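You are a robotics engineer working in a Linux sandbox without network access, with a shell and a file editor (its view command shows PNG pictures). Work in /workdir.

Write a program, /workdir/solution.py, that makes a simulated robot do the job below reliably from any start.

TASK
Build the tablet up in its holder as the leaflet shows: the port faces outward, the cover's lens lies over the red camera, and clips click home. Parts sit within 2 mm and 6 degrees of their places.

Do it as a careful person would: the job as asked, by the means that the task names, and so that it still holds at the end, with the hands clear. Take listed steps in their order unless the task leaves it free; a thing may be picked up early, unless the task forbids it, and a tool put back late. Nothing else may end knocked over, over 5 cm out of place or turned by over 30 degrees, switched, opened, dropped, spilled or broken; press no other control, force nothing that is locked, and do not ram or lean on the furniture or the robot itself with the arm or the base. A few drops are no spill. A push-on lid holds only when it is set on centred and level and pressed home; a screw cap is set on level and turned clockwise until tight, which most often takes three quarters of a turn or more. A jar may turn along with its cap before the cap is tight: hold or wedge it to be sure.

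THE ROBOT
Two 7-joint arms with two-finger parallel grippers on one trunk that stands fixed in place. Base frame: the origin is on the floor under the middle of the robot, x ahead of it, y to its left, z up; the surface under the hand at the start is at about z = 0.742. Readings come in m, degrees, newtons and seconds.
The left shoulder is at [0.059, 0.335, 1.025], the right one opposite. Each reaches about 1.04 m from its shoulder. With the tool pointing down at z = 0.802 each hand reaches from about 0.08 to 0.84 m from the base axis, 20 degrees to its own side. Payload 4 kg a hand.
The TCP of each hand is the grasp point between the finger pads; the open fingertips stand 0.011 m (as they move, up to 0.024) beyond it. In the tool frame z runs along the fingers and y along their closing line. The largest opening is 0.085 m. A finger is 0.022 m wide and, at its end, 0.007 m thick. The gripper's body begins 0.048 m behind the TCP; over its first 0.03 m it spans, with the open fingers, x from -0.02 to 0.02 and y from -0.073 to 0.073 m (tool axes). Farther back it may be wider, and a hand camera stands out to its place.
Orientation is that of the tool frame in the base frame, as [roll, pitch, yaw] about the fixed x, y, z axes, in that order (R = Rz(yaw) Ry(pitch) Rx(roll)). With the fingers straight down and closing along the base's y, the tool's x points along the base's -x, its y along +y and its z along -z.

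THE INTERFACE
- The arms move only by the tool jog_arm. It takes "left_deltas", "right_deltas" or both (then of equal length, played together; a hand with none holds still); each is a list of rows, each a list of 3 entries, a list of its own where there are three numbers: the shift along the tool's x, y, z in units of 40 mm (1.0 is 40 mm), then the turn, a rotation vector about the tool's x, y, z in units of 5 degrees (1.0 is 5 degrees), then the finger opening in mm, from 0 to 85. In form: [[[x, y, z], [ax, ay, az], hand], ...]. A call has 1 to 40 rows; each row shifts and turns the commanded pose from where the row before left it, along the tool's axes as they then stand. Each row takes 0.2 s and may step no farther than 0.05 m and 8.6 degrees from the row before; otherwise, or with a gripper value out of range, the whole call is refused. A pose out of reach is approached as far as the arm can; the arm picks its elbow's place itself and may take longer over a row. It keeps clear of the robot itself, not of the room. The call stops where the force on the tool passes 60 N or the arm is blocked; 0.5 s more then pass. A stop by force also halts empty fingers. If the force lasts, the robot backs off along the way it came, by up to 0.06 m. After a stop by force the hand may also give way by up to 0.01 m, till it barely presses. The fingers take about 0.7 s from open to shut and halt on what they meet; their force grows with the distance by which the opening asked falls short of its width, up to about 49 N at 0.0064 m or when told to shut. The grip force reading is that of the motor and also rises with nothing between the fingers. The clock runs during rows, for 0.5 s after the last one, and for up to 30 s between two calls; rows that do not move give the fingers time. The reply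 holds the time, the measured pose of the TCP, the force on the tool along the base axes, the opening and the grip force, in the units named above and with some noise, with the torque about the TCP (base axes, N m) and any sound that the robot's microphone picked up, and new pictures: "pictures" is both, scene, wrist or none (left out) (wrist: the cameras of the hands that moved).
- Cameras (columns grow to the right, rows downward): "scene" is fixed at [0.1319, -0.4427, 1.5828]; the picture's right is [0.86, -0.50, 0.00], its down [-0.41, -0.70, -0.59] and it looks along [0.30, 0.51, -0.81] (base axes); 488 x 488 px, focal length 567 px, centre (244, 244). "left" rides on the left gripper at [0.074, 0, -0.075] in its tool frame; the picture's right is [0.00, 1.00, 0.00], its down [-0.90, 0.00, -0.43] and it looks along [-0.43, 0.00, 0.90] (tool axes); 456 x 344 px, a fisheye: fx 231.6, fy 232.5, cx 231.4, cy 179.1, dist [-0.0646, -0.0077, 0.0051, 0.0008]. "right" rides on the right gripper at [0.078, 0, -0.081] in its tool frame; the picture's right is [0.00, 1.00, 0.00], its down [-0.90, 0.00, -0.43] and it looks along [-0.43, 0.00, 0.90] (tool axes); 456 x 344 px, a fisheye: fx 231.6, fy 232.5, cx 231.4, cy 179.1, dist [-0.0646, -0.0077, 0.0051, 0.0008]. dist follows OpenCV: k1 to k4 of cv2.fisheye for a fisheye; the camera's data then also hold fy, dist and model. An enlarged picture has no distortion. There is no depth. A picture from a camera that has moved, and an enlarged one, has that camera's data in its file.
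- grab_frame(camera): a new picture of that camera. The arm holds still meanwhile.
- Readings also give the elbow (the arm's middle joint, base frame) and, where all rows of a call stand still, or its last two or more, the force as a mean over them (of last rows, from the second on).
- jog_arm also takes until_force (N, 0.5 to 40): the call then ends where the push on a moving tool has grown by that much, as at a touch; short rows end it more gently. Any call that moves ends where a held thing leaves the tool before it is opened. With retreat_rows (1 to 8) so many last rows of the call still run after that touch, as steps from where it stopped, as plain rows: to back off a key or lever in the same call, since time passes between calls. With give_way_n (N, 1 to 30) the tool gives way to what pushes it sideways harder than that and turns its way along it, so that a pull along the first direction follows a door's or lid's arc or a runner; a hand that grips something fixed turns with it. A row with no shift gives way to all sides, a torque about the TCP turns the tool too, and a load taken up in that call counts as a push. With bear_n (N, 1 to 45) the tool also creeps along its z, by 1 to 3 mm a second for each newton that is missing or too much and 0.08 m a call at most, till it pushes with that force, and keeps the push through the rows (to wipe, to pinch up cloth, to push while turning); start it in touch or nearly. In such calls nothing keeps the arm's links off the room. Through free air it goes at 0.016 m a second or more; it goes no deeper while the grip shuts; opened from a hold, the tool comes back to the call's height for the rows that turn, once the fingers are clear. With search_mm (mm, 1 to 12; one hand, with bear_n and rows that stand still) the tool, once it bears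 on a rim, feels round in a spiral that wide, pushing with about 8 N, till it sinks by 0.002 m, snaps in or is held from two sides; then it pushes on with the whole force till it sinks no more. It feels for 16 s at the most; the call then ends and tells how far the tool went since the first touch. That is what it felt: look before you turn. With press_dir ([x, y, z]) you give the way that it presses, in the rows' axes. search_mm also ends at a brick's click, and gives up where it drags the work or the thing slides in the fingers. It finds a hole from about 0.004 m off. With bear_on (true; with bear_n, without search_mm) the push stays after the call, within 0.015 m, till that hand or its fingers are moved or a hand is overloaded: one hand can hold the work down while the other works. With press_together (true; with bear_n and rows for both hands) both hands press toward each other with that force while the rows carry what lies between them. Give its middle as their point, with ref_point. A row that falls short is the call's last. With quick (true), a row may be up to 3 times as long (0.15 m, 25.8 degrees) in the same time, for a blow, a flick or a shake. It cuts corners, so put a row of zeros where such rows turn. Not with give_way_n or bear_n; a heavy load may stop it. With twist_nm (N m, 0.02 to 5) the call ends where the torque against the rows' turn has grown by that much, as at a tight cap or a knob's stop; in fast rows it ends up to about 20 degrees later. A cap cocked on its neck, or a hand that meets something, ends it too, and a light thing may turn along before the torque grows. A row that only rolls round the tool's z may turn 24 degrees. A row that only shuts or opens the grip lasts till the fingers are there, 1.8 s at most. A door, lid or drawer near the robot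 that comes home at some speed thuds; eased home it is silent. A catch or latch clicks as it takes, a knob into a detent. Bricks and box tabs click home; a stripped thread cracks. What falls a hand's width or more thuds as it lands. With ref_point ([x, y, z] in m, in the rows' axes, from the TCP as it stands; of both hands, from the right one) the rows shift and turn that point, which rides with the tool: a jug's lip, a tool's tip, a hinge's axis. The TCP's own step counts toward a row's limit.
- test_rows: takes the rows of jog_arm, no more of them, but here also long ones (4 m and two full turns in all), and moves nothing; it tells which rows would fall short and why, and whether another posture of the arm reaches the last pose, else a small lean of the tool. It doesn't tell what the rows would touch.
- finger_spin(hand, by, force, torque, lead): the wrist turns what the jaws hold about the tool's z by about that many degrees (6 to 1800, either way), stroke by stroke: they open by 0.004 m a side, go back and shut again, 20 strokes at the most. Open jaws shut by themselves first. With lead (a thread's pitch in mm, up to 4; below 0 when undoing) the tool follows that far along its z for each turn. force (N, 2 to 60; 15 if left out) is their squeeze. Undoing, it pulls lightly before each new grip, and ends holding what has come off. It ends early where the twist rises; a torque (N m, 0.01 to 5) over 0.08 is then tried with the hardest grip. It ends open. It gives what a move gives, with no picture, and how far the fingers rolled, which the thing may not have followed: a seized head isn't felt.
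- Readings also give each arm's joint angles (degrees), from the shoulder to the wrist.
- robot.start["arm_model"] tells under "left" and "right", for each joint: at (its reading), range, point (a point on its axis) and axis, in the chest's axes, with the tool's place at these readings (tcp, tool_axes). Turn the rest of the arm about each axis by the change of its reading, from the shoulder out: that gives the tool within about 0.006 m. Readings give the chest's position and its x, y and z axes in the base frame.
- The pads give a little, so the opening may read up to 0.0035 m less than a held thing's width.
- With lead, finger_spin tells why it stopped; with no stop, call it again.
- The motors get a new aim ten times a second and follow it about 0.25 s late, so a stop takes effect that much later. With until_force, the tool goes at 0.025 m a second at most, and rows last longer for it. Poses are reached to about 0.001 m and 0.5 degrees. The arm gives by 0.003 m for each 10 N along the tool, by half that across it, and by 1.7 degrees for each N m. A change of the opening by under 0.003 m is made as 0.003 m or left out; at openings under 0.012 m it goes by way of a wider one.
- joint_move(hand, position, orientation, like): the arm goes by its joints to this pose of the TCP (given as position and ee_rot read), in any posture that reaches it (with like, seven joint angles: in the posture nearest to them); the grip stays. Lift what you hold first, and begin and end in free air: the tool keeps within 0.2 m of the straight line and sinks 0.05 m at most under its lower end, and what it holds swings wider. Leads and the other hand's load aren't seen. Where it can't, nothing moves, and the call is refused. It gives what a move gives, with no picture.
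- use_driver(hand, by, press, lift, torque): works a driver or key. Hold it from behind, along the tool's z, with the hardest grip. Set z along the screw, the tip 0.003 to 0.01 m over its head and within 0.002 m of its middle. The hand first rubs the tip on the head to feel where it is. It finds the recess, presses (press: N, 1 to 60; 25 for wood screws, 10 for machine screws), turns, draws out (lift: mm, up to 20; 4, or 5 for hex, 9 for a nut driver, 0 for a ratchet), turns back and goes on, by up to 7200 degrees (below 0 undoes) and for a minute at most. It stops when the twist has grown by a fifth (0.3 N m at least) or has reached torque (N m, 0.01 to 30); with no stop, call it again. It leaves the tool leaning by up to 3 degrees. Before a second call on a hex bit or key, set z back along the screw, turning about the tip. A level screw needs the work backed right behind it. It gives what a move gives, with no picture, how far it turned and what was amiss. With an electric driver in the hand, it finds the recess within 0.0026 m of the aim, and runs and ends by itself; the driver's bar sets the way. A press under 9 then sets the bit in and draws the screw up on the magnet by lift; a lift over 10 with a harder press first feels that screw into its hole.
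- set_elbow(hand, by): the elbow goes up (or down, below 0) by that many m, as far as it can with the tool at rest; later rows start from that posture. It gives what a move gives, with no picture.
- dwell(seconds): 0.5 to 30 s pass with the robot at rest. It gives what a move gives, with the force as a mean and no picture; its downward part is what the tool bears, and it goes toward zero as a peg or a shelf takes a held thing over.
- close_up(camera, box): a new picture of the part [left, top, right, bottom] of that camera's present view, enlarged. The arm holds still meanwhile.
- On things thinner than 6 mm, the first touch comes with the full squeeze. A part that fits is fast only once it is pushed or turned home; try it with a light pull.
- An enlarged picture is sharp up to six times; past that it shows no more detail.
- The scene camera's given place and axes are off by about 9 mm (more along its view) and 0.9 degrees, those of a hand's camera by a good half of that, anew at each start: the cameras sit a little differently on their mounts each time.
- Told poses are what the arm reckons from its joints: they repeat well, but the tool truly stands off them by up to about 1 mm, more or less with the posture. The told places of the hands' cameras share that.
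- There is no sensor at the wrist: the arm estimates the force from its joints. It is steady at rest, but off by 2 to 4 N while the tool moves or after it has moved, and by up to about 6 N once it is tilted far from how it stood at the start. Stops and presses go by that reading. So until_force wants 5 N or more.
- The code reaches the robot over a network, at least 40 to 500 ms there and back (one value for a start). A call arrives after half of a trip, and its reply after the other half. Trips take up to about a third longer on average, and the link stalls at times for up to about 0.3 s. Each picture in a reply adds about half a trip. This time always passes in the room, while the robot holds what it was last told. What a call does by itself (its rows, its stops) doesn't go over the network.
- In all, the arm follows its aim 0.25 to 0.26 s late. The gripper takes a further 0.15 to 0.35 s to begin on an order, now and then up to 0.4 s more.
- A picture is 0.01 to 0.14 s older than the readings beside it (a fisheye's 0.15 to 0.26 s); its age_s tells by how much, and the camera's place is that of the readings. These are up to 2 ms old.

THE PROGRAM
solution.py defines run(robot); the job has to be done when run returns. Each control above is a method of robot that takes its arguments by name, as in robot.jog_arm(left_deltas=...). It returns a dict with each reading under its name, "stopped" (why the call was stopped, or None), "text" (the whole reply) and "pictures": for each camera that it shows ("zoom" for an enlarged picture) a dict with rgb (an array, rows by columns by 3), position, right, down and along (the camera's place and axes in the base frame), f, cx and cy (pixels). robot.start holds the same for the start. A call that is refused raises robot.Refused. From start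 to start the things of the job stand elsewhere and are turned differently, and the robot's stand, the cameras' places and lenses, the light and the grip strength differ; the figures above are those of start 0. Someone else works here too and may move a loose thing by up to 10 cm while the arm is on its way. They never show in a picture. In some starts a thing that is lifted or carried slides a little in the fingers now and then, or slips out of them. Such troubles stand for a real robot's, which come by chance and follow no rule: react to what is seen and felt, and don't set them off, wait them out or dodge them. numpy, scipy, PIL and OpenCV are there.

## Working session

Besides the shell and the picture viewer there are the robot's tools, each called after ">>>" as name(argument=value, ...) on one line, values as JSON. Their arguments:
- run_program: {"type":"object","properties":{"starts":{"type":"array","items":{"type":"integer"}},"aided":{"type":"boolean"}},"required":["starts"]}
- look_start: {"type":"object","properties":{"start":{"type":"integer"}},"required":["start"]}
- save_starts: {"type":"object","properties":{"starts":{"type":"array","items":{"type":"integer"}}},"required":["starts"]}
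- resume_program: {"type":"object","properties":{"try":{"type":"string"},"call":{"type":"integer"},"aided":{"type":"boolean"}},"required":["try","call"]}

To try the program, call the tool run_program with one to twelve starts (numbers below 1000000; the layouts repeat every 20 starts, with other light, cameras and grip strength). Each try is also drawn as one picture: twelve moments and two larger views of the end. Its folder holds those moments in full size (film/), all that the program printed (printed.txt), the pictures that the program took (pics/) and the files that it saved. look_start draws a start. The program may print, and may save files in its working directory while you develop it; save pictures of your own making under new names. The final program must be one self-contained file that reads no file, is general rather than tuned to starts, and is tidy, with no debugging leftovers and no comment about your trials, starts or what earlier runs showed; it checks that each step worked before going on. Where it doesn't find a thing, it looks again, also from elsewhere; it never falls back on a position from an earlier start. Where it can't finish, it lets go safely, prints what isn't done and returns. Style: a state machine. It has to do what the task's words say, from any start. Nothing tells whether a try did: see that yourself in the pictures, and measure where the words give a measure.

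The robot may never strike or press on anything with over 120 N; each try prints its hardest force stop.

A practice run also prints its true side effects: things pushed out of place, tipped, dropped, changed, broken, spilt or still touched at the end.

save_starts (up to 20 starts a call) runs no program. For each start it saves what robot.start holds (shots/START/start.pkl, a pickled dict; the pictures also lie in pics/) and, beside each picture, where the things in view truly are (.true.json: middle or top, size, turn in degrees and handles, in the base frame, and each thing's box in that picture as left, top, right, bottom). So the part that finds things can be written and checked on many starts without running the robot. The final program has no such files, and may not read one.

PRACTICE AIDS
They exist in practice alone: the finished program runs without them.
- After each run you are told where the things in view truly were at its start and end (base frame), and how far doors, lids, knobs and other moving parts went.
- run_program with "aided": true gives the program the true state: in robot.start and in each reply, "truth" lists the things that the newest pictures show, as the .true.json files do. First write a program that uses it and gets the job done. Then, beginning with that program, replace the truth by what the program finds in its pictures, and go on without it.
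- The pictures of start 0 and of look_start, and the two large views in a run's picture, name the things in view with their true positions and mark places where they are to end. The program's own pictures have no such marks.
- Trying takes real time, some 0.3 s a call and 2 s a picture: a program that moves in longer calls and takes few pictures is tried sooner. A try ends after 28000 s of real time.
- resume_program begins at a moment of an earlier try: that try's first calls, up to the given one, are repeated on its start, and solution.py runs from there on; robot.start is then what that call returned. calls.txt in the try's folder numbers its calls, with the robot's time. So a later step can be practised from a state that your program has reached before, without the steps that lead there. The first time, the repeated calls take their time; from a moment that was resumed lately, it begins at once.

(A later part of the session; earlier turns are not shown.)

View /workdir/w/m0.png

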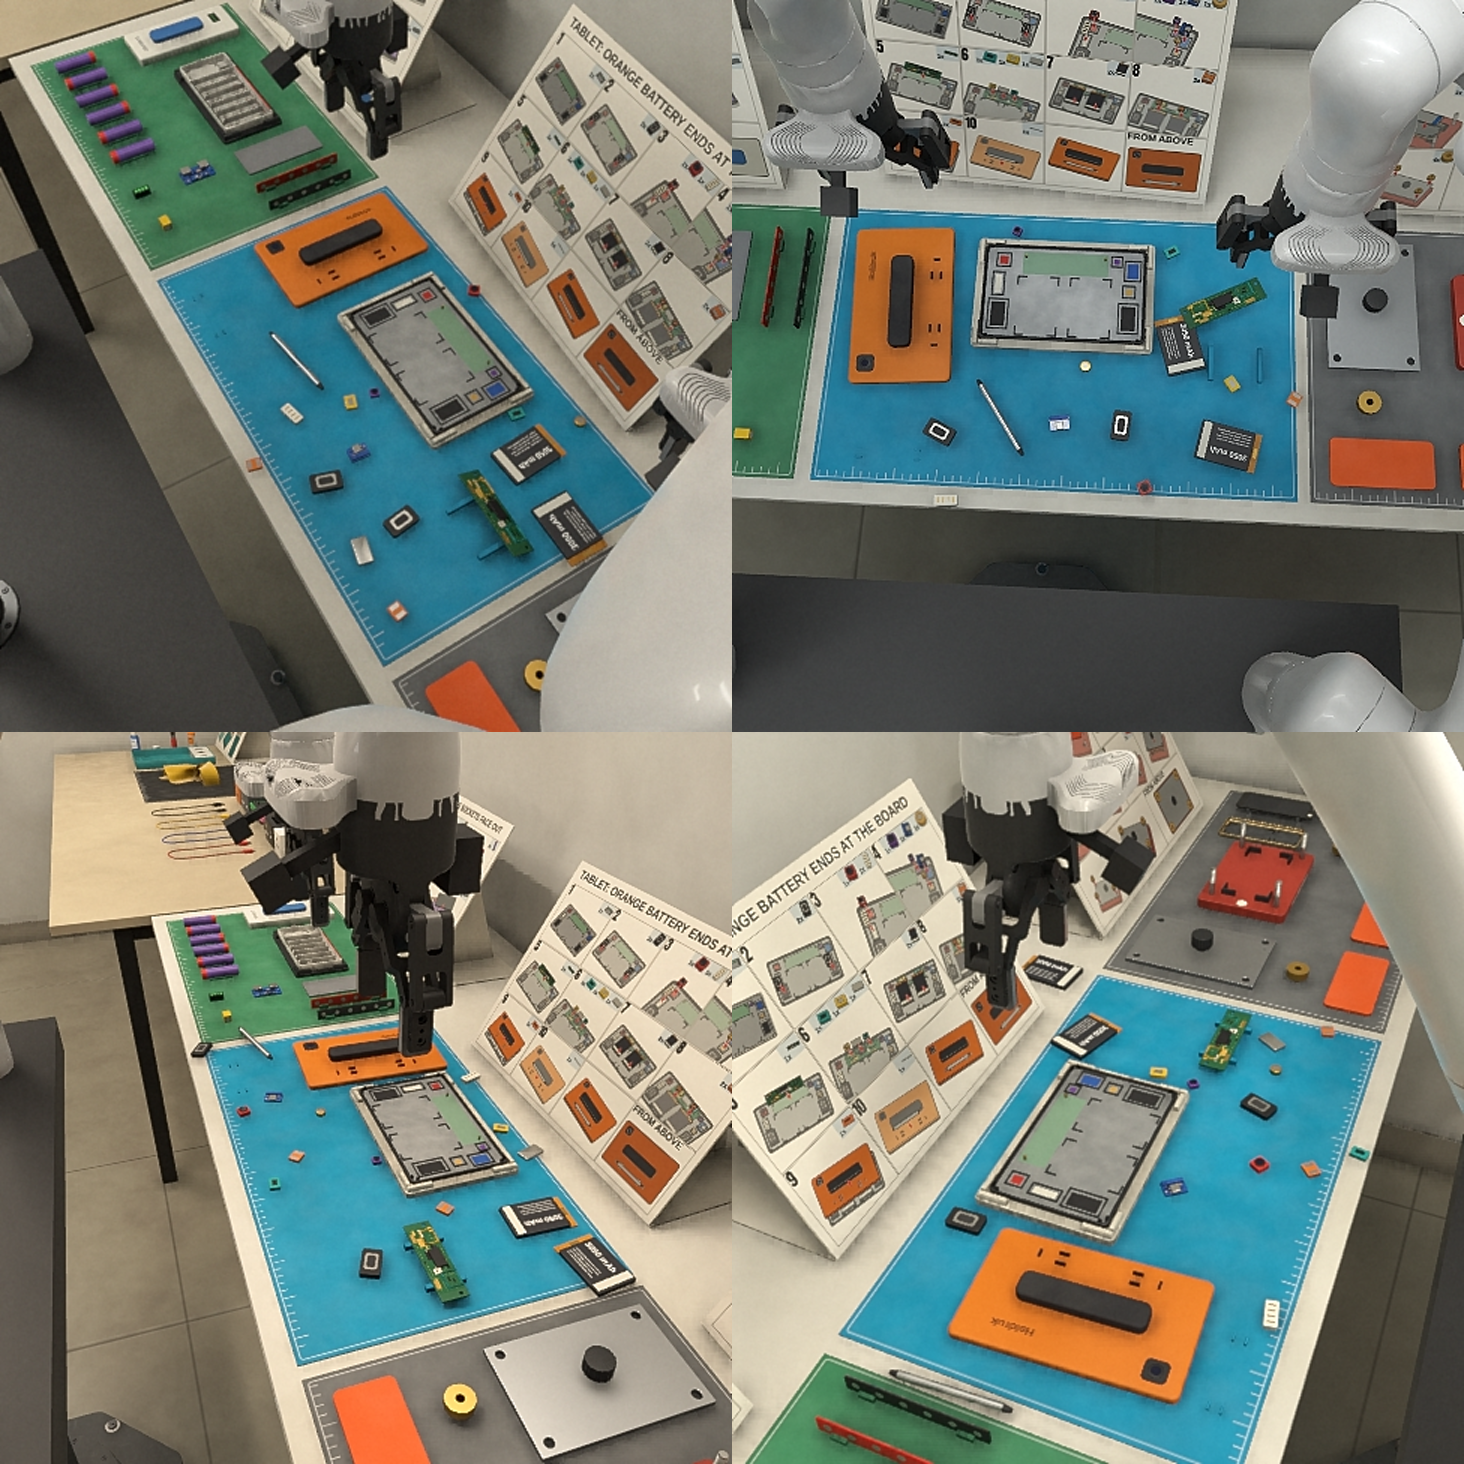

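View /workdir/w/m4.png

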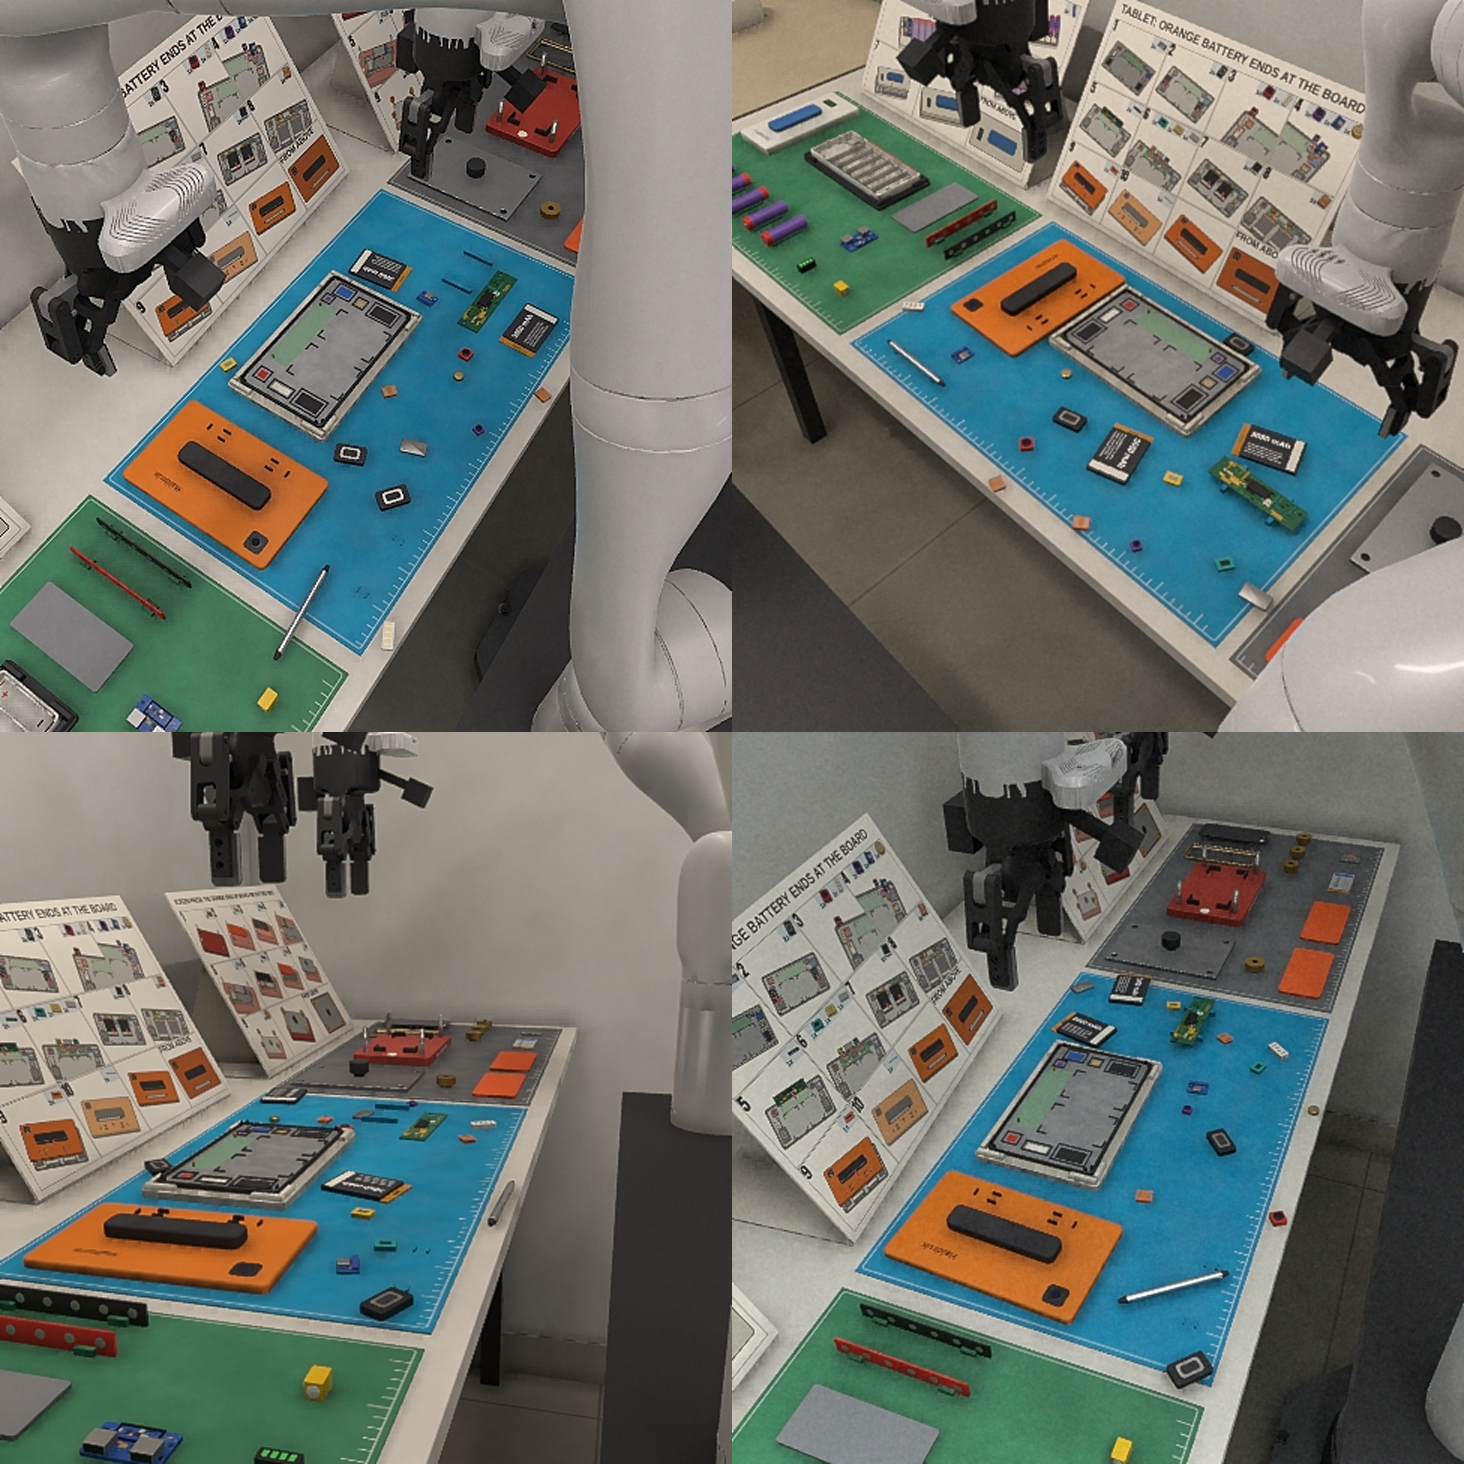

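View /workdir/w/m8.png

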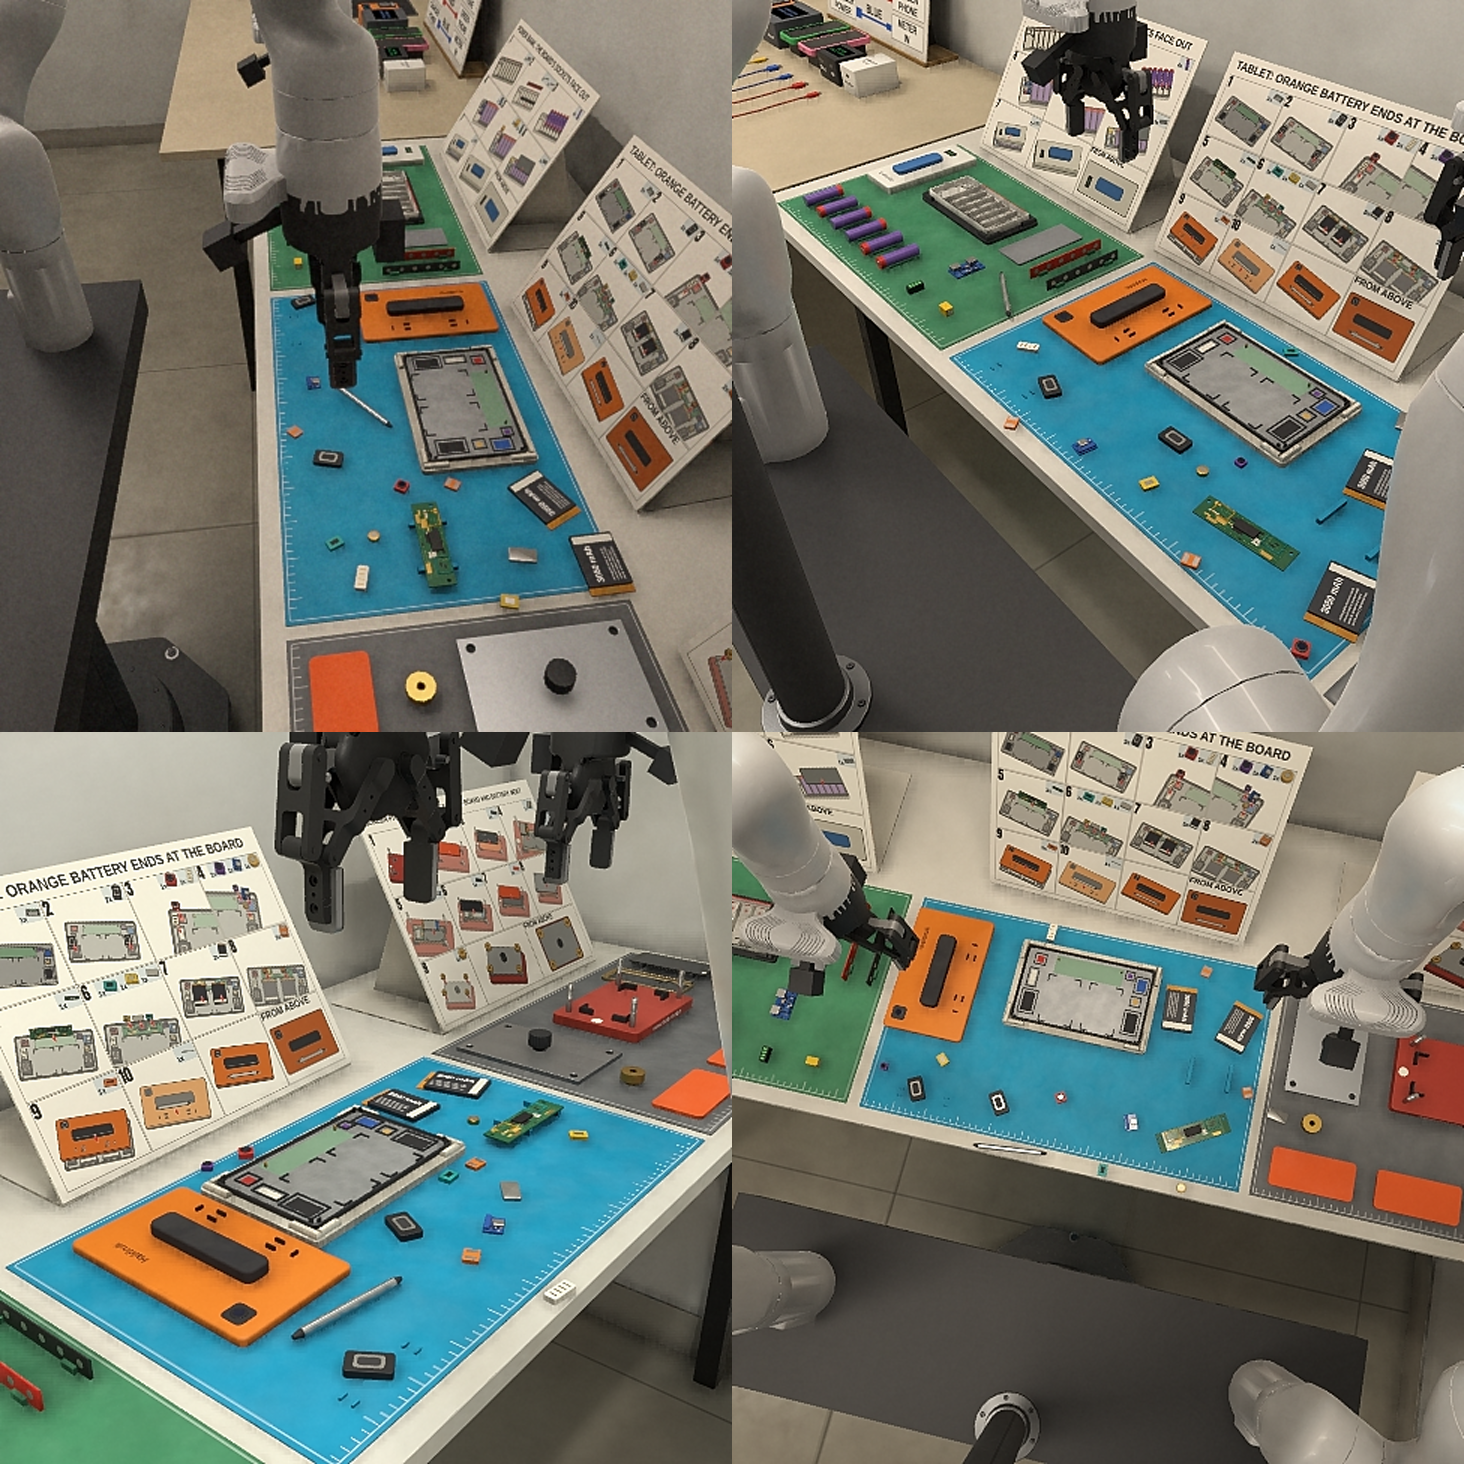

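```bash
cd /workdir; grep -E "main board|back cover|---" w/truth.txt; echo; awk '{print}' w/truth.txt | grep -v -E "main board|---" | grep -v -E "\] -?[0-9.]+ 0 \[" ; python3 -c "
import pickle
for i in range(20):
    s=pickle.load(open(f'shots/{i}/start.pkl','rb'))
    print(i,s['left_position'],s['left_ee_rot'],s['right_position'],s['right_ee_rot'],s['chest position'],s['pictures']['scene']['position'],s['pictures']['scene']['f'],s['pictures']['left']['f'],s['pictures']['left']['rgb'].shape, s['pictures']['scene']['rgb'].shape)
"
```

```text
--- 0
tablet main board [0.463, -0.172, 0.751] [0.11, 0.03, 0.004] -92.0 24 [0.742, 0.76] {}
tablet back cover [0.512, 0.253, 0.753] [0.205, 0.125, 0.022] 0.0 0 [0.742, 0.763] {}
--- 1
tablet main board [0.519, -0.26, 0.748] [0.11, 0.03, 0.004] -63.0 3 [0.742, 0.753] {}
tablet back cover [0.5, 0.142, 0.753] [0.205, 0.125, 0.022] 4.0 0 [0.742, 0.763] {}
--- 2
tablet main board [0.54, -0.225, 0.751] [0.11, 0.03, 0.004] -90.0 0 [0.749, 0.753] {}
tablet back cover [0.603, 0.184, 0.753] [0.205, 0.125, 0.022] -2.0 0 [0.742, 0.763] {}
--- 3
tablet main board [0.44, -0.175, 0.751] [0.11, 0.03, 0.004] -90.0 0 [0.749, 0.753] {}
tablet back cover [0.444, 0.229, 0.753] [0.205, 0.125, 0.022] 4.0 0 [0.742, 0.763] {}
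--- 4
tablet main board [0.393, -0.095, 0.744] [0.11, 0.03, 0.004] -90.0 0 [0.742, 0.746] {}
tablet back cover [0.512, 0.303, 0.753] [0.205, 0.125, 0.022] 0.0 0 [0.742, 0.763] {}
--- 5
tablet main board [0.54, -0.125, 0.751] [0.11, 0.03, 0.004] -90.0 0 [0.749, 0.753] {}
tablet back cover [0.601, 0.272, 0.753] [0.205, 0.125, 0.022] -1.0 0 [0.742, 0.763] {}
--- 6
tablet main board [0.383, -0.237, 0.744] [0.11, 0.03, 0.004] -93.0 0 [0.742, 0.746] {}
tablet back cover [0.504, 0.148, 0.753] [0.205, 0.125, 0.022] 1.0 0 [0.742, 0.763] {}
--- 7
tablet main board [0.44, -0.125, 0.751] [0.11, 0.03, 0.004] -90.0 0 [0.749, 0.753] {}
tablet back cover [0.508, 0.299, 0.753] [0.205, 0.125, 0.022] -3.0 0 [0.742, 0.763] {}
--- 8
tablet main board [0.54, -0.125, 0.751] [0.11, 0.03, 0.004] -90.0 0 [0.749, 0.753] {}
tablet back cover [0.612, 0.303, 0.753] [0.205, 0.125, 0.022] 0.0 0 [0.742, 0.763] {}
--- 9
tablet main board [0.353, -0.105, 0.744] [0.11, 0.03, 0.004] -83.0 0 [0.742, 0.746] {}
tablet back cover [0.512, 0.253, 0.753] [0.205, 0.125, 0.022] 0.0 0 [0.742, 0.763] {}
--- 10
tablet main board [0.533, -0.257, 0.751] [0.11, 0.03, 0.004] -91.0 0 [0.749, 0.753] {}
tablet back cover [0.606, 0.12, 0.753] [0.205, 0.125, 0.022] 0.0 0 [0.742, 0.763] {}
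--- 11
tablet main board [0.396, -0.168, 0.744] [0.11, 0.03, 0.004] -60.0 0 [0.742, 0.746] {}
tablet back cover [0.556, 0.268, 0.753] [0.205, 0.125, 0.022] 0.0 0 [0.742, 0.763] {}
--- 12
tablet main board [0.54, -0.125, 0.751] [0.11, 0.03, 0.004] -90.0 0 [0.749, 0.753] {}
tablet back cover [0.612, 0.303, 0.753] [0.205, 0.125, 0.022] 0.0 0 [0.742, 0.763] {}
--- 13
tablet main board [0.512, -0.193, 0.751] [0.11, 0.03, 0.004] -92.0 0 [0.749, 0.753] {}
tablet back cover [0.571, 0.217, 0.753] [0.205, 0.125, 0.022] 13.0 0 [0.742, 0.763] {}
--- 14
tablet main board [0.441, -0.106, 0.744] [0.11, 0.03, 0.004] -80.0 0 [0.742, 0.746] {}
tablet back cover [0.556, 0.216, 0.753] [0.205, 0.125, 0.022] -1.0 0 [0.742, 0.763] {}
--- 15
tablet main board [0.541, -0.247, 0.751] [0.11, 0.03, 0.004] -95.0 0 [0.749, 0.753] {}
tablet back cover [0.609, 0.158, 0.753] [0.205, 0.125, 0.022] -2.0 0 [0.742, 0.763] {}
--- 16
tablet main board [0.504, -0.227, 0.751] [0.11, 0.03, 0.004] -87.0 0 [0.749, 0.753] {}
tablet back cover [0.562, 0.203, 0.753] [0.205, 0.125, 0.022] 0.0 0 [0.742, 0.763] {}
--- 17
tablet main board [0.553, -0.094, 0.751] [0.11, 0.03, 0.004] -95.0 0 [0.749, 0.753] {}
tablet back cover [0.612, 0.303, 0.753] [0.205, 0.125, 0.022] 0.0 0 [0.742, 0.763] {}
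--- 18
tablet main board [0.49, -0.175, 0.751] [0.11, 0.03, 0.004] -90.0 0 [0.749, 0.753] {}
tablet back cover [0.562, 0.253, 0.753] [0.205, 0.125, 0.022] 0.0 0 [0.742, 0.763] {}
--- 19
tablet main board [0.49, -0.175, 0.751] [0.11, 0.03, 0.004] -90.0 0 [0.749, 0.753] {}
tablet back cover [0.535, 0.257, 0.753] [0.205, 0.125, 0.022] 4.0 0 [0.742, 0.763] {}

tablet speaker [0.372, 0.28, 0.745] [0.022, 0.036, 0.007] 149.0 9 [0.74, 0.75] {}
card reader [0.605, -0.203, 0.744] [0.018, 0.013, 0.005] 165.0 10 [0.74, 0.748] {}
battery bridge [0.266, 0.176, 0.743] [0.014, 0.017, 0.004] 123.0 6 [0.74, 0.747] {}
modem module [0.365, 0.09, 0.744] [0.018, 0.013, 0.005] -150.0 6 [0.74, 0.747] {}
modem module [0.318, 0.021, 0.744] [0.018, 0.013, 0.005] 7.0 7 [0.74, 0.747] {}
tablet pen [0.464, 0.184, 0.746] [0.11, 0.008, 0.008] -95.0 9 [0.741, 0.751] {}
0 [0.5067, 0.1982, 0.9923] [180.0, 0.0, -180.0] [0.5228, -0.3283, 0.9956] [180.0, 0.1, 179.9] [-0.0, 0.0001, 1.0247] [ 0.1319 -0.4427  1.5828] 566.8 231.6 (344, 456, 3) (488, 488, 3)
1 [0.5324, 0.1054, 1.0245] [-180.0, -0.1, 180.0] [0.463, -0.2844, 1.0282] [-180.0, 0.0, -180.0] [-0.0, -0.0002, 1.0248] [ 0.1448 -0.1199  1.7842] 576.8 231.6 (344, 456, 3) (488, 488, 3)
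2 [0.5185, 0.1614, 0.9955] [-180.0, 0.0, -179.9] [0.4665, -0.2774, 1.0813] [179.9, 0.0, -179.8] [0.0001, -0.0, 1.0248] [ 0.3022 -0.7289  1.3372] 510.8 231.6 (344, 456, 3) (488, 488, 3)
3 [0.5265, 0.1339, 1.0272] [-180.0, 0.0, -179.9] [0.4597, -0.2904, 1.0868] [180.0, 0.0, 180.0] [-0.0002, 0.0001, 1.0248] [0.2285 0.7109 1.462 ] 666.1 231.6 (344, 456, 3) (488, 488, 3)
4 [0.5107, 0.3355, 1.0651] [-180.0, 0.0, -179.9] [0.4568, -0.0537, 1.0009] [180.0, 0.0, 180.0] [-0.0001, 0.0002, 1.0247] [0.1353 0.5786 1.5878] 547.6 231.6 (344, 456, 3) (488, 488, 3)
5 [0.5026, 0.2065, 1.0573] [180.0, 0.0, 180.0] [0.5086, -0.1898, 0.9822] [179.9, -0.1, -179.9] [0.0001, -0.0001, 1.0246] [ 0.0379 -0.3614  1.5052] 574.3 231.6 (344, 456, 3) (488, 488, 3)
6 [0.4523, 0.0829, 1.0394] [-180.0, 0.0, -180.0] [0.4784, -0.2585, 1.0177] [179.9, 0.1, -180.0] [-0.0, -0.0001, 1.0249] [0.1632 0.7612 1.0471] 604.2 231.6 (344, 456, 3) (488, 488, 3)
7 [0.4935, 0.2284, 1.0391] [179.9, 0.0, 180.0] [0.5253, -0.1377, 1.0235] [179.9, 0.0, -179.9] [0.0, -0.0, 1.0247] [0.2136 0.7953 1.3992] 579.6 231.6 (344, 456, 3) (488, 488, 3)
8 [0.4674, 0.2776, 1.0318] [-180.0, 0.0, -180.0] [0.4457, -0.114, 1.0341] [180.0, 0.1, 179.9] [-0.0001, 0.0, 1.0248] [ 0.4073 -0.6152  1.4289] 489.8 231.6 (344, 456, 3) (488, 488, 3)
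9 [0.4744, 0.2638, 1.0013] [-180.0, 0.0, 180.0] [0.5036, -0.2046, 1.022] [180.0, 0.0, 180.0] [0.0001, 0.0001, 1.0248] [-0.0866 -0.4176  1.382 ] 550.1 231.6 (344, 456, 3) (488, 488, 3)
10 [0.4484, 0.1006, 1.0639] [-180.0, 0.0, 180.0] [0.5337, -0.3289, 1.005] [-179.9, 0.3, -180.0] [-0.0001, 0.0001, 1.025] [0.0701 0.5758 1.2093] 670.4 231.6 (344, 456, 3) (488, 488, 3)
11 [0.4698, 0.2738, 1.0035] [179.9, 0.0, -179.9] [0.4908, -0.2338, 1.0676] [179.9, 0.0, -180.0] [0.0001, -0.0, 1.0247] [ 0.1923 -0.0516  1.7241] 444.5 231.6 (344, 456, 3) (488, 488, 3)
12 [0.4229, 0.1807, 1.0668] [180.0, 0.0, -179.9] [0.5195, -0.1572, 0.9825] [-179.9, -0.1, -179.9] [-0.0001, 0.0001, 1.0246] [0.1209 0.0921 1.682 ] 572.0 231.6 (344, 456, 3) (488, 488, 3)
13 [0.5002, 0.2119, 1.0126] [-179.9, 0.1, 179.9] [0.4281, -0.1683, 1.0652] [180.0, 0.0, -180.0] [0.0002, 0.0001, 1.0247] [ 0.2399 -0.5824  1.5047] 595.9 231.6 (344, 456, 3) (488, 488, 3)
14 [0.4463, 0.1101, 1.06] [-179.9, 0.0, 180.0] [0.4515, -0.302, 1.0749] [-180.0, 0.1, -179.9] [0.0001, 0.0, 1.0246] [0.2536 0.599  1.5393] 548.7 231.6 (344, 456, 3) (488, 488, 3)
15 [0.4903, 0.2362, 0.9879] [-180.0, 0.1, -179.9] [0.514, -0.1748, 1.0385] [-179.9, 0.0, -179.9] [0.0001, -0.0001, 1.0248] [0.0946 0.6302 1.1768] 596.2 231.6 (344, 456, 3) (488, 488, 3)
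16 [0.5043, 0.202, 1.0363] [-179.9, -0.1, -179.9] [0.5388, -0.3216, 1.0068] [180.0, 0.1, -179.9] [-0.0001, 0.0001, 1.0249] [ 0.0603 -0.4325  1.6504] 518.7 231.6 (344, 456, 3) (488, 488, 3)
17 [0.447, 0.3091, 1.0601] [180.0, 0.0, 180.0] [0.505, -0.1996, 0.9887] [-180.0, 0.0, 180.0] [0.0, 0.0001, 1.0248] [0.2418 1.0064 1.6333] 670.4 231.6 (344, 456, 3) (488, 488, 3)
18 [0.4601, 0.2892, 1.0592] [180.0, 0.0, -179.9] [0.5334, -0.1078, 1.0206] [-180.0, 0.1, 179.8] [0.0, 0.0, 1.0248] [ 0.3245 -0.6167  1.4261] 663.2 231.6 (344, 456, 3) (488, 488, 3)
19 [0.4248, 0.1758, 1.0624] [-180.0, 0.0, 180.0] [0.4129, -0.2026, 1.075] [179.9, 0.0, -179.9] [-0.0, 0.0001, 1.0248] [0.1983 0.639  1.4179] 574.3 231.6 (344, 456, 3) (488, 488, 3)
```

```bash
cd /workdir; cat > w/base.py <<'EOF'
import numpy as np, cv2, pickle, time
from scipy.spatial.transform import Rotation as Rot

def down(yaw):
    return Rot.from_euler('xyz',[180,0,180+yaw],degrees=True).as_matrix()

class Bot:
    def __init__(s, robot):
        s.r=robot; s.last=robot.start
        s.p={}; s.R={}; s.g={}
        for h in ('left','right'):
            s.sync(h); s.g[h]=min(85,s.last[h+'_gripper_width']*1000)
        s.n=0
    def sync(s,h):
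        s.p[h]=np.array(s.last[h+'_position']); s.R[h]=Rot.from_euler('xyz',s.last[h+'_ee_rot'],degrees=True).as_matrix()
    def rows(s,h,p,R,g,step=0.04,turn=8):
        p0,R0=s.p[h],s.R[h]
        rv=Rot.from_matrix(R0.T@R).as_rotvec()
        n=int(max(1,np.ceil(np.linalg.norm(p-p0)/step),np.ceil(np.degrees(np.linalg.norm(rv))/turn)))
        rows=[];Rc=R0
        for i in range(n):
            d=Rc.T@((p-p0)/n)
            rows.append([list(map(float,d/0.04)),list(map(float,np.degrees(rv/n)/5)),float(g)])
            Rc=Rc@Rot.from_rotvec(rv/n).as_matrix()
        return rows
    def move(s,h,p=None,R=None,g=None,step=0.04,**kw):
        p=s.p[h] if p is None else np.array(p,float); R=s.R[h] if R is None else R; g=s.g[h] if g is None else g
        rows=s.rows(h,p,R,g,step)
        for i in range(0,len(rows),40):
            s.last=s.r.jog_arm(**{h+'_deltas':rows[i:i+40]},**kw)
        s.p[h],s.R[h],s.g[h]=p,R,g
        if s.last['stopped']: print('STOPPED',s.last['stopped']); s.sync(h)
        return s.last
    def save(s,name,o):
        pickle.dump({k:v for k,v in o.items()},open(name+'.pkl','wb'))
EOF
cat w/base.py > solution.py; cat >> solution.py <<'EOF'

def run(robot):
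    b=Bot(robot)
    print([x for x in dir(robot) if not x.startswith('_')])
    t=robot.start.get('truth'); print(t)
    r=robot.close_up(camera='scene',box=[250,0,488,238]); print(r['text']); print({k:v for k,v in r['pictures']['zoom'].items() if k!='rgb'}, r['pictures']['zoom']['rgb'].shape)
    # look at leaflet with the left hand
    R=Rot.from_euler('y',-25,degrees=True).as_matrix()@down(0)
    r=b.move('left',[0.52,0.03,1.05],R,pictures='both'); print(r['text'])
    for box in ([60,20,400,300],[100,60,240,180],[220,60,360,180],[100,160,240,280],[220,160,360,280]):
        r=robot.close_up(camera='left',box=box); print(r['text']); print({k:v for k,v in r['pictures']['zoom'].items() if k!='rgb'}, r['pictures']['zoom']['rgb'].shape)
EOF
```

```text
(no output)
```

>>> run_program(starts=[0], aided=true)

```text
start 0: the program ran to its end; ended at 3 s after 7 calls; force stops 0; side effects: none; picture: runs/002_start0/film.png
truly, at the start (base frame, m): tablet speaker middle [0.37, -0.129, 0.745], turned 97.0 degrees; tablet speaker middle [0.324, -0.046, 0.745], turned 72.0 degrees; antenna block middle [0.332, 0.052, 0.745], turned 13.0 degrees; vibration motor middle [0.615, -0.127, 0.745], turned 15.0 degrees; charging port board middle [0.374, -0.031, 0.745], turned 85.0 degrees; large camera middle [0.623, 0.1, 0.746], turned 139.0 degrees; small camera middle [0.43, 0.029, 0.745], turned 71.0 degrees; tablet main board middle [0.463, -0.172, 0.751], turned -92.0 degrees; tablet battery middle [0.538, -0.131, 0.745], turned -86.0 degrees; tablet battery middle [0.521, -0.226, 0.745], turned 179.0 degrees; battery bridge middle [0.265, 0.016, 0.742], turned 77.0 degrees; battery bridge middle [0.315, -0.21, 0.744], turned -173.0 degrees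; shield can middle [0.318, -0.136, 0.744], turned 77.0 degrees; card reader middle [0.399, 0.031, 0.744], turned -109.0 degrees; modem module middle [0.558, -0.081, 0.744], turned 171.0 degrees; tablet back cover middle [0.512, 0.253, 0.753], turned 0.0 degrees
truly, at the end (base frame, m): tablet speaker middle [0.37, -0.129, 0.745], turned 97.0 degrees; tablet speaker middle [0.324, -0.046, 0.745], turned 72.0 degrees; antenna block middle [0.332, 0.052, 0.745], turned 13.0 degrees; vibration motor middle [0.615, -0.127, 0.745], turned 15.0 degrees; charging port board middle [0.374, -0.031, 0.745], turned 85.0 degrees; large camera middle [0.623, 0.1, 0.746], turned 139.0 degrees; small camera middle [0.43, 0.029, 0.745], turned 71.0 degrees; tablet main board middle [0.463, -0.172, 0.751], turned -92.0 degrees; tablet battery middle [0.538, -0.131, 0.745], turned -86.0 degrees; tablet battery middle [0.521, -0.226, 0.745], turned 179.0 degrees; battery bridge middle [0.265, 0.016, 0.742], turned 77.0 degrees; battery bridge middle [0.315, -0.21, 0.744], turned -173.0 degrees; shield can middle [0.318, -0.136, 0.744], turned 77.0 degrees; card reader middle [0.399, 0.031, 0.744], turned -109.0 degrees; modem module middle [0.558, -0.081, 0.744], turned 171.0 degrees; tablet back cover middle [0.512, 0.253, 0.753], turned 0.0 degrees
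]), 'right': array([ 0.8641, -0.5033,  0.    ]), 'down': array([-0.407 , -0.6988, -0.5882]), 'along': array([ 0.296 ,  0.5083, -0.8087]), 'f': 1162.2, 'cx': -12.3, 'cy': 500.3, 'age_s': 0.038} (488, 488, 3)
time: 1.9
left_position: [0.5199, 0.0298, 1.0505]
left_ee_rot: [-179.8, 25.1, -179.9]
left_wrist_force: [-0.7, 2.6, -0.7]
left_ft_torque: [-0.51, -0.12, -0.08]
left_gripper_width: 0.0853
left_gripper_force: 0.0
left_joint angles: [20.9, 23.1, -31.4, 85.8, 35.1, 60.9, 117.7]
left_elbow: [0.213, 0.2781, 1.413]
right_position: [0.5227, -0.3286, 0.9956]
right_ee_rot: [180.0, 0.1, 179.9]
right_wrist_force: [1.2, 0.9, 0.4]
right_ft_torque: [-0.24, 0.26, -0.1]
right_gripper_width: 0.0853
right_gripper_force: 0.1
right_joint angles: [-34.0, 34.5, -57.7, 85.1, 29.6, 76.6, 154.0]
right_elbow: [0.2491, -0.4681, 1.375]
left joints allow a turn about the tool's z of: [70.0, -360.0]
chest position: [-0.0001, 0.0001, 1.0247]
chest axes: [[1.0, -0.0001, 0.0001], [0.0001, 1.0, 0.0], [-0.0001, 0.0, 1.0]]
0.71 times; it has an f, cx and cy of its own
{'position': array([0.4219, 0.0295, 1.086 ]), 'right': array([-0.0016,  1.    , -0.001 ]), 'down': array([0.635 , 0.0018, 0.7725]), 'along': array([ 7.725e-01,  6.000e-04, -6.350e-01]), 'f': 163.6, 'cx': 231.8, 'cy': 267.3, 'age_s': 0.235} (456, 456, 3)
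2.45 times; it has an f, cx and cy of its own
{'position': array([0.4218, 0.0296, 1.0858]), 'right': array([-0.0015,  1.    , -0.001 ]), 'down': array([0.6355, 0.0018, 0.7722]), 'along': array([ 7.722e-01,  6.000e-04, -6.355e-01]), 'f': 567.5, 'cx': 432.3, 'cy': 421.8, 'age_s': 0.236} (456, 456, 3)
2.48 times; it has an f, cx and cy of its own
{'position': array([0.4218, 0.0297, 1.0858]), 'right': array([-0.0015,  1.    , -0.001 ]), 'down': array([0.6357, 0.0018, 0.772 ]), 'along': array([ 7.720e-01,  5.000e-04, -6.357e-01]), 'f': 574.0, 'cx': 31.6, 'cy': 422.3, 'age_s': 0.26} (456, 456, 3)
2.56 times; it has an f, cx and cy of its own
{'position': array([0.4218, 0.0297, 1.0858]), 'right': array([-0.0015,  1.    , -0.0011]), 'down': array([0.6357, 0.0018, 0.772 ]), 'along': array([ 7.720e-01,  5.000e-04, -6.357e-01]), 'f': 594.0, 'cx': 431.9, 'cy': 90.8, 'age_s': 0.241} (456, 456, 3)
2.59 times; it has an f, cx and cy of its own
{'position': array([0.4218, 0.0297, 1.0858]), 'right': array([-0.0015,  1.    , -0.0011]), 'down': array([0.6356, 0.0019, 0.772 ]), 'along': array([ 7.720e-01,  5.000e-04, -6.356e-01]), 'f': 600.2, 'cx': 32.0, 'cy': 90.5, 'age_s': 0.242} (456, 456, 3)
```

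```bash
cd /workdir; ls -R runs/002_start0; head -c 1500 runs/002_start0/printed.txt; cat runs/002_start0/calls.txt
```

```text
runs/002_start0:
calls.txt
film
film.png
pics
printed.txt
solution.py

runs/002_start0/film:
00_0s.png
01_0s.png
02_0s.png
03_2s.png
04_2s.png
05_2s.png
06_2s.png
07_2s.png
08_2s.png
09_3s.png
10_3s.png
11_3s.png

runs/002_start0/pics:
000_left.json
000_left.png
000_right.json
000_right.png
000_scene.json
000_scene.png
001_zoom.json
001_zoom.png
002_left.json
002_left.png
002_scene.json
002_scene.png
003_zoom.json
003_zoom.png
004_zoom.json
004_zoom.png
005_zoom.json
005_zoom.png
006_zoom.json
006_zoom.png
007_zoom.json
007_zoom.png
['Refused', 'start']
[{'name': 'tablet speaker', 'centre': [0.37, -0.129, 0.745], 'size': [0.022, 0.036, 0.007], 'yaw': 97.0, 'tilt': 0, 'foot_top_z': [0.742, 0.749]}, {'name': 'tablet speaker', 'centre': [0.324, -0.046, 0.745], 'size': [0.022, 0.036, 0.007], 'yaw': 72.0, 'tilt': 0, 'foot_top_z': [0.742, 0.749]}, {'name': 'antenna block', 'centre': [0.332, 0.052, 0.745], 'size': [0.012, 0.028, 0.006], 'yaw': 13.0, 'tilt': 0, 'foot_top_z': [0.742, 0.748]}, {'name': 'vibration motor', 'centre': [0.615, -0.127, 0.745], 'size': [0.013, 0.013, 0.006], 'yaw': 15.0, 'tilt': 0, 'foot_top_z': [0.742, 0.748]}, {'name': 'charging port board', 'centre': [0.374, -0.031, 0.745], 'size': [0.018, 0.024, 0.006], 'yaw': 85.0, 'tilt': 0, 'foot_top_z': [0.742, 0.748]}, {'name': 'large camera', 'centre': [0.623, 0.1, 0.746], 'size': [0.015, 0.015, 0.008], 'yaw': 139.0, 'tilt': 0, 'foot_top_z': [0.742, 0.75]}, {'name': 'small camera', 'centre': [0.43, 0.029, 0.745], 'size': [0.011, 0.011, 0.007], 'yaw': 71.0, 'tilt': 0, 'foot_top_z': [0.742, 0.749]}, {'name': 'tablet main board', 'centre': [0.463, -0.172, 0.751], 'size': [0.11, 0.03, 0.004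], 'yaw': -92.0, 'tilt': 24, 'foot_top_z': [0.742, 0.76]}, {'name': 'tablet battery', 'centre': [0.538, -0.131, 0.745], 'size': [0.048, 0.074, 0.006], 'yaw': -86.0, 'tilt': 0, 'foot_top_z': [0.742, 0.748]}, {'name': 'tablet battery', 'centre': [0.521, -0.226, 0.745], 'size': [0.048, 0.074, 0.006], 'yaw': 179.0, 'tilt': 0, 'foot_top_z': [0.742, 0.748]}, {'name': '1 0.1 s close_up
2 1.9 s jog_arm
3 2.1 s close_up
4 2.4 s close_up
5 2.5 s close_up
6 2.7 s close_up
7 2.9 s close_up
```

View /workdir/runs/002_start0/film.png

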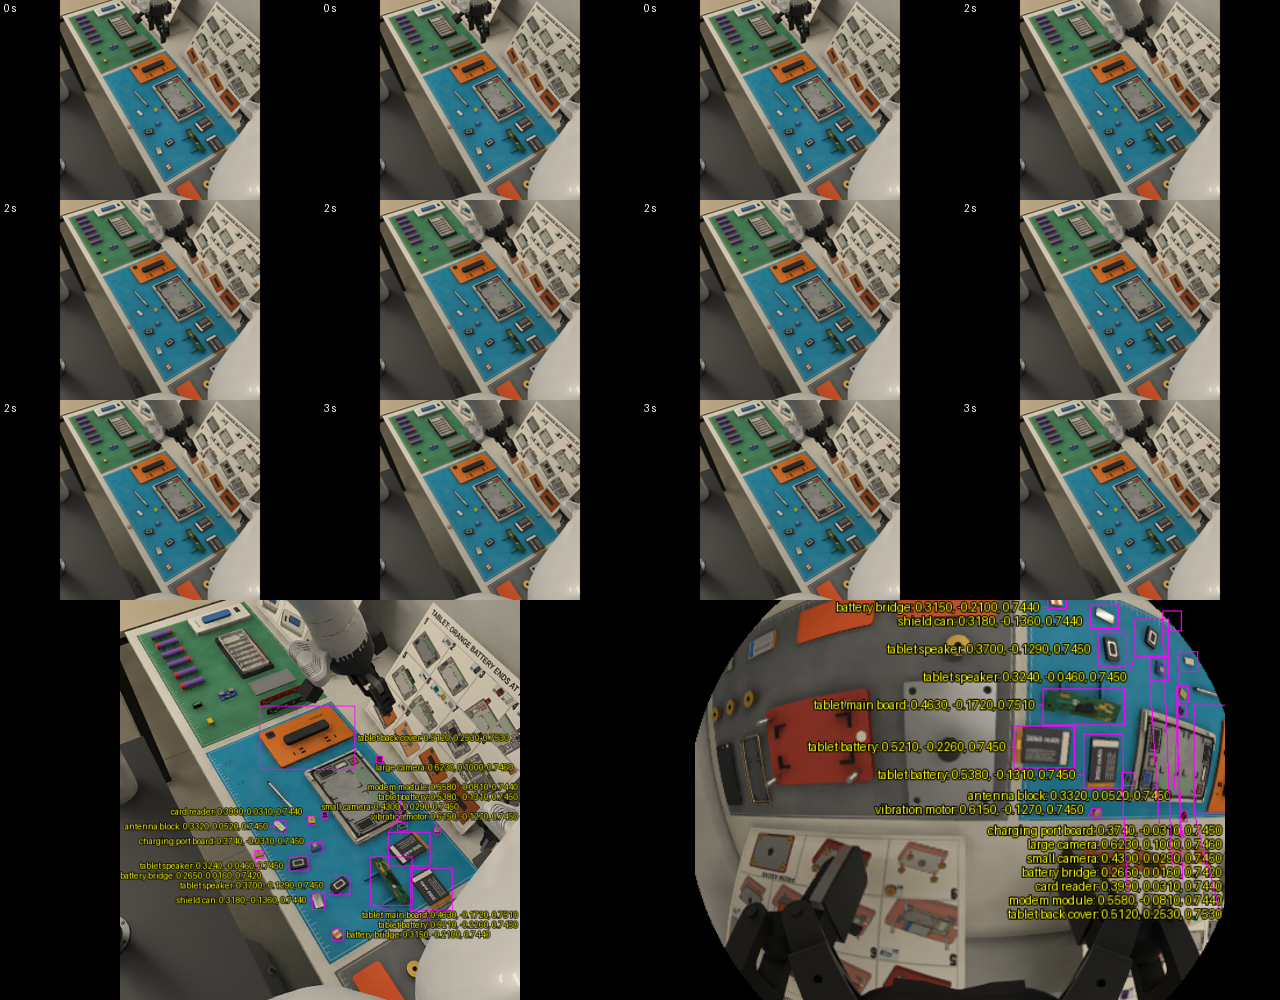

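```bash
cd /workdir; python3 -c "
import cv2,numpy as np
d='runs/002_start0/pics/'
r=lambda n: cv2.imread(d+n+'.png')
a=np.vstack([np.hstack([r('004_zoom'),r('005_zoom')]),np.hstack([r('006_zoom'),r('007_zoom')])])[::-1,::-1]
cv2.imwrite('w/a.png',cv2.resize(a,None,fx=1.5,fy=1.5,interpolation=cv2.INTER_CUBIC))
cv2.imwrite('w/b.png',cv2.resize(r('002_left')[::-1,::-1],None,fx=2,fy=2,interpolation=cv2.INTER_CUBIC))
"
```

```text
(no output)
```

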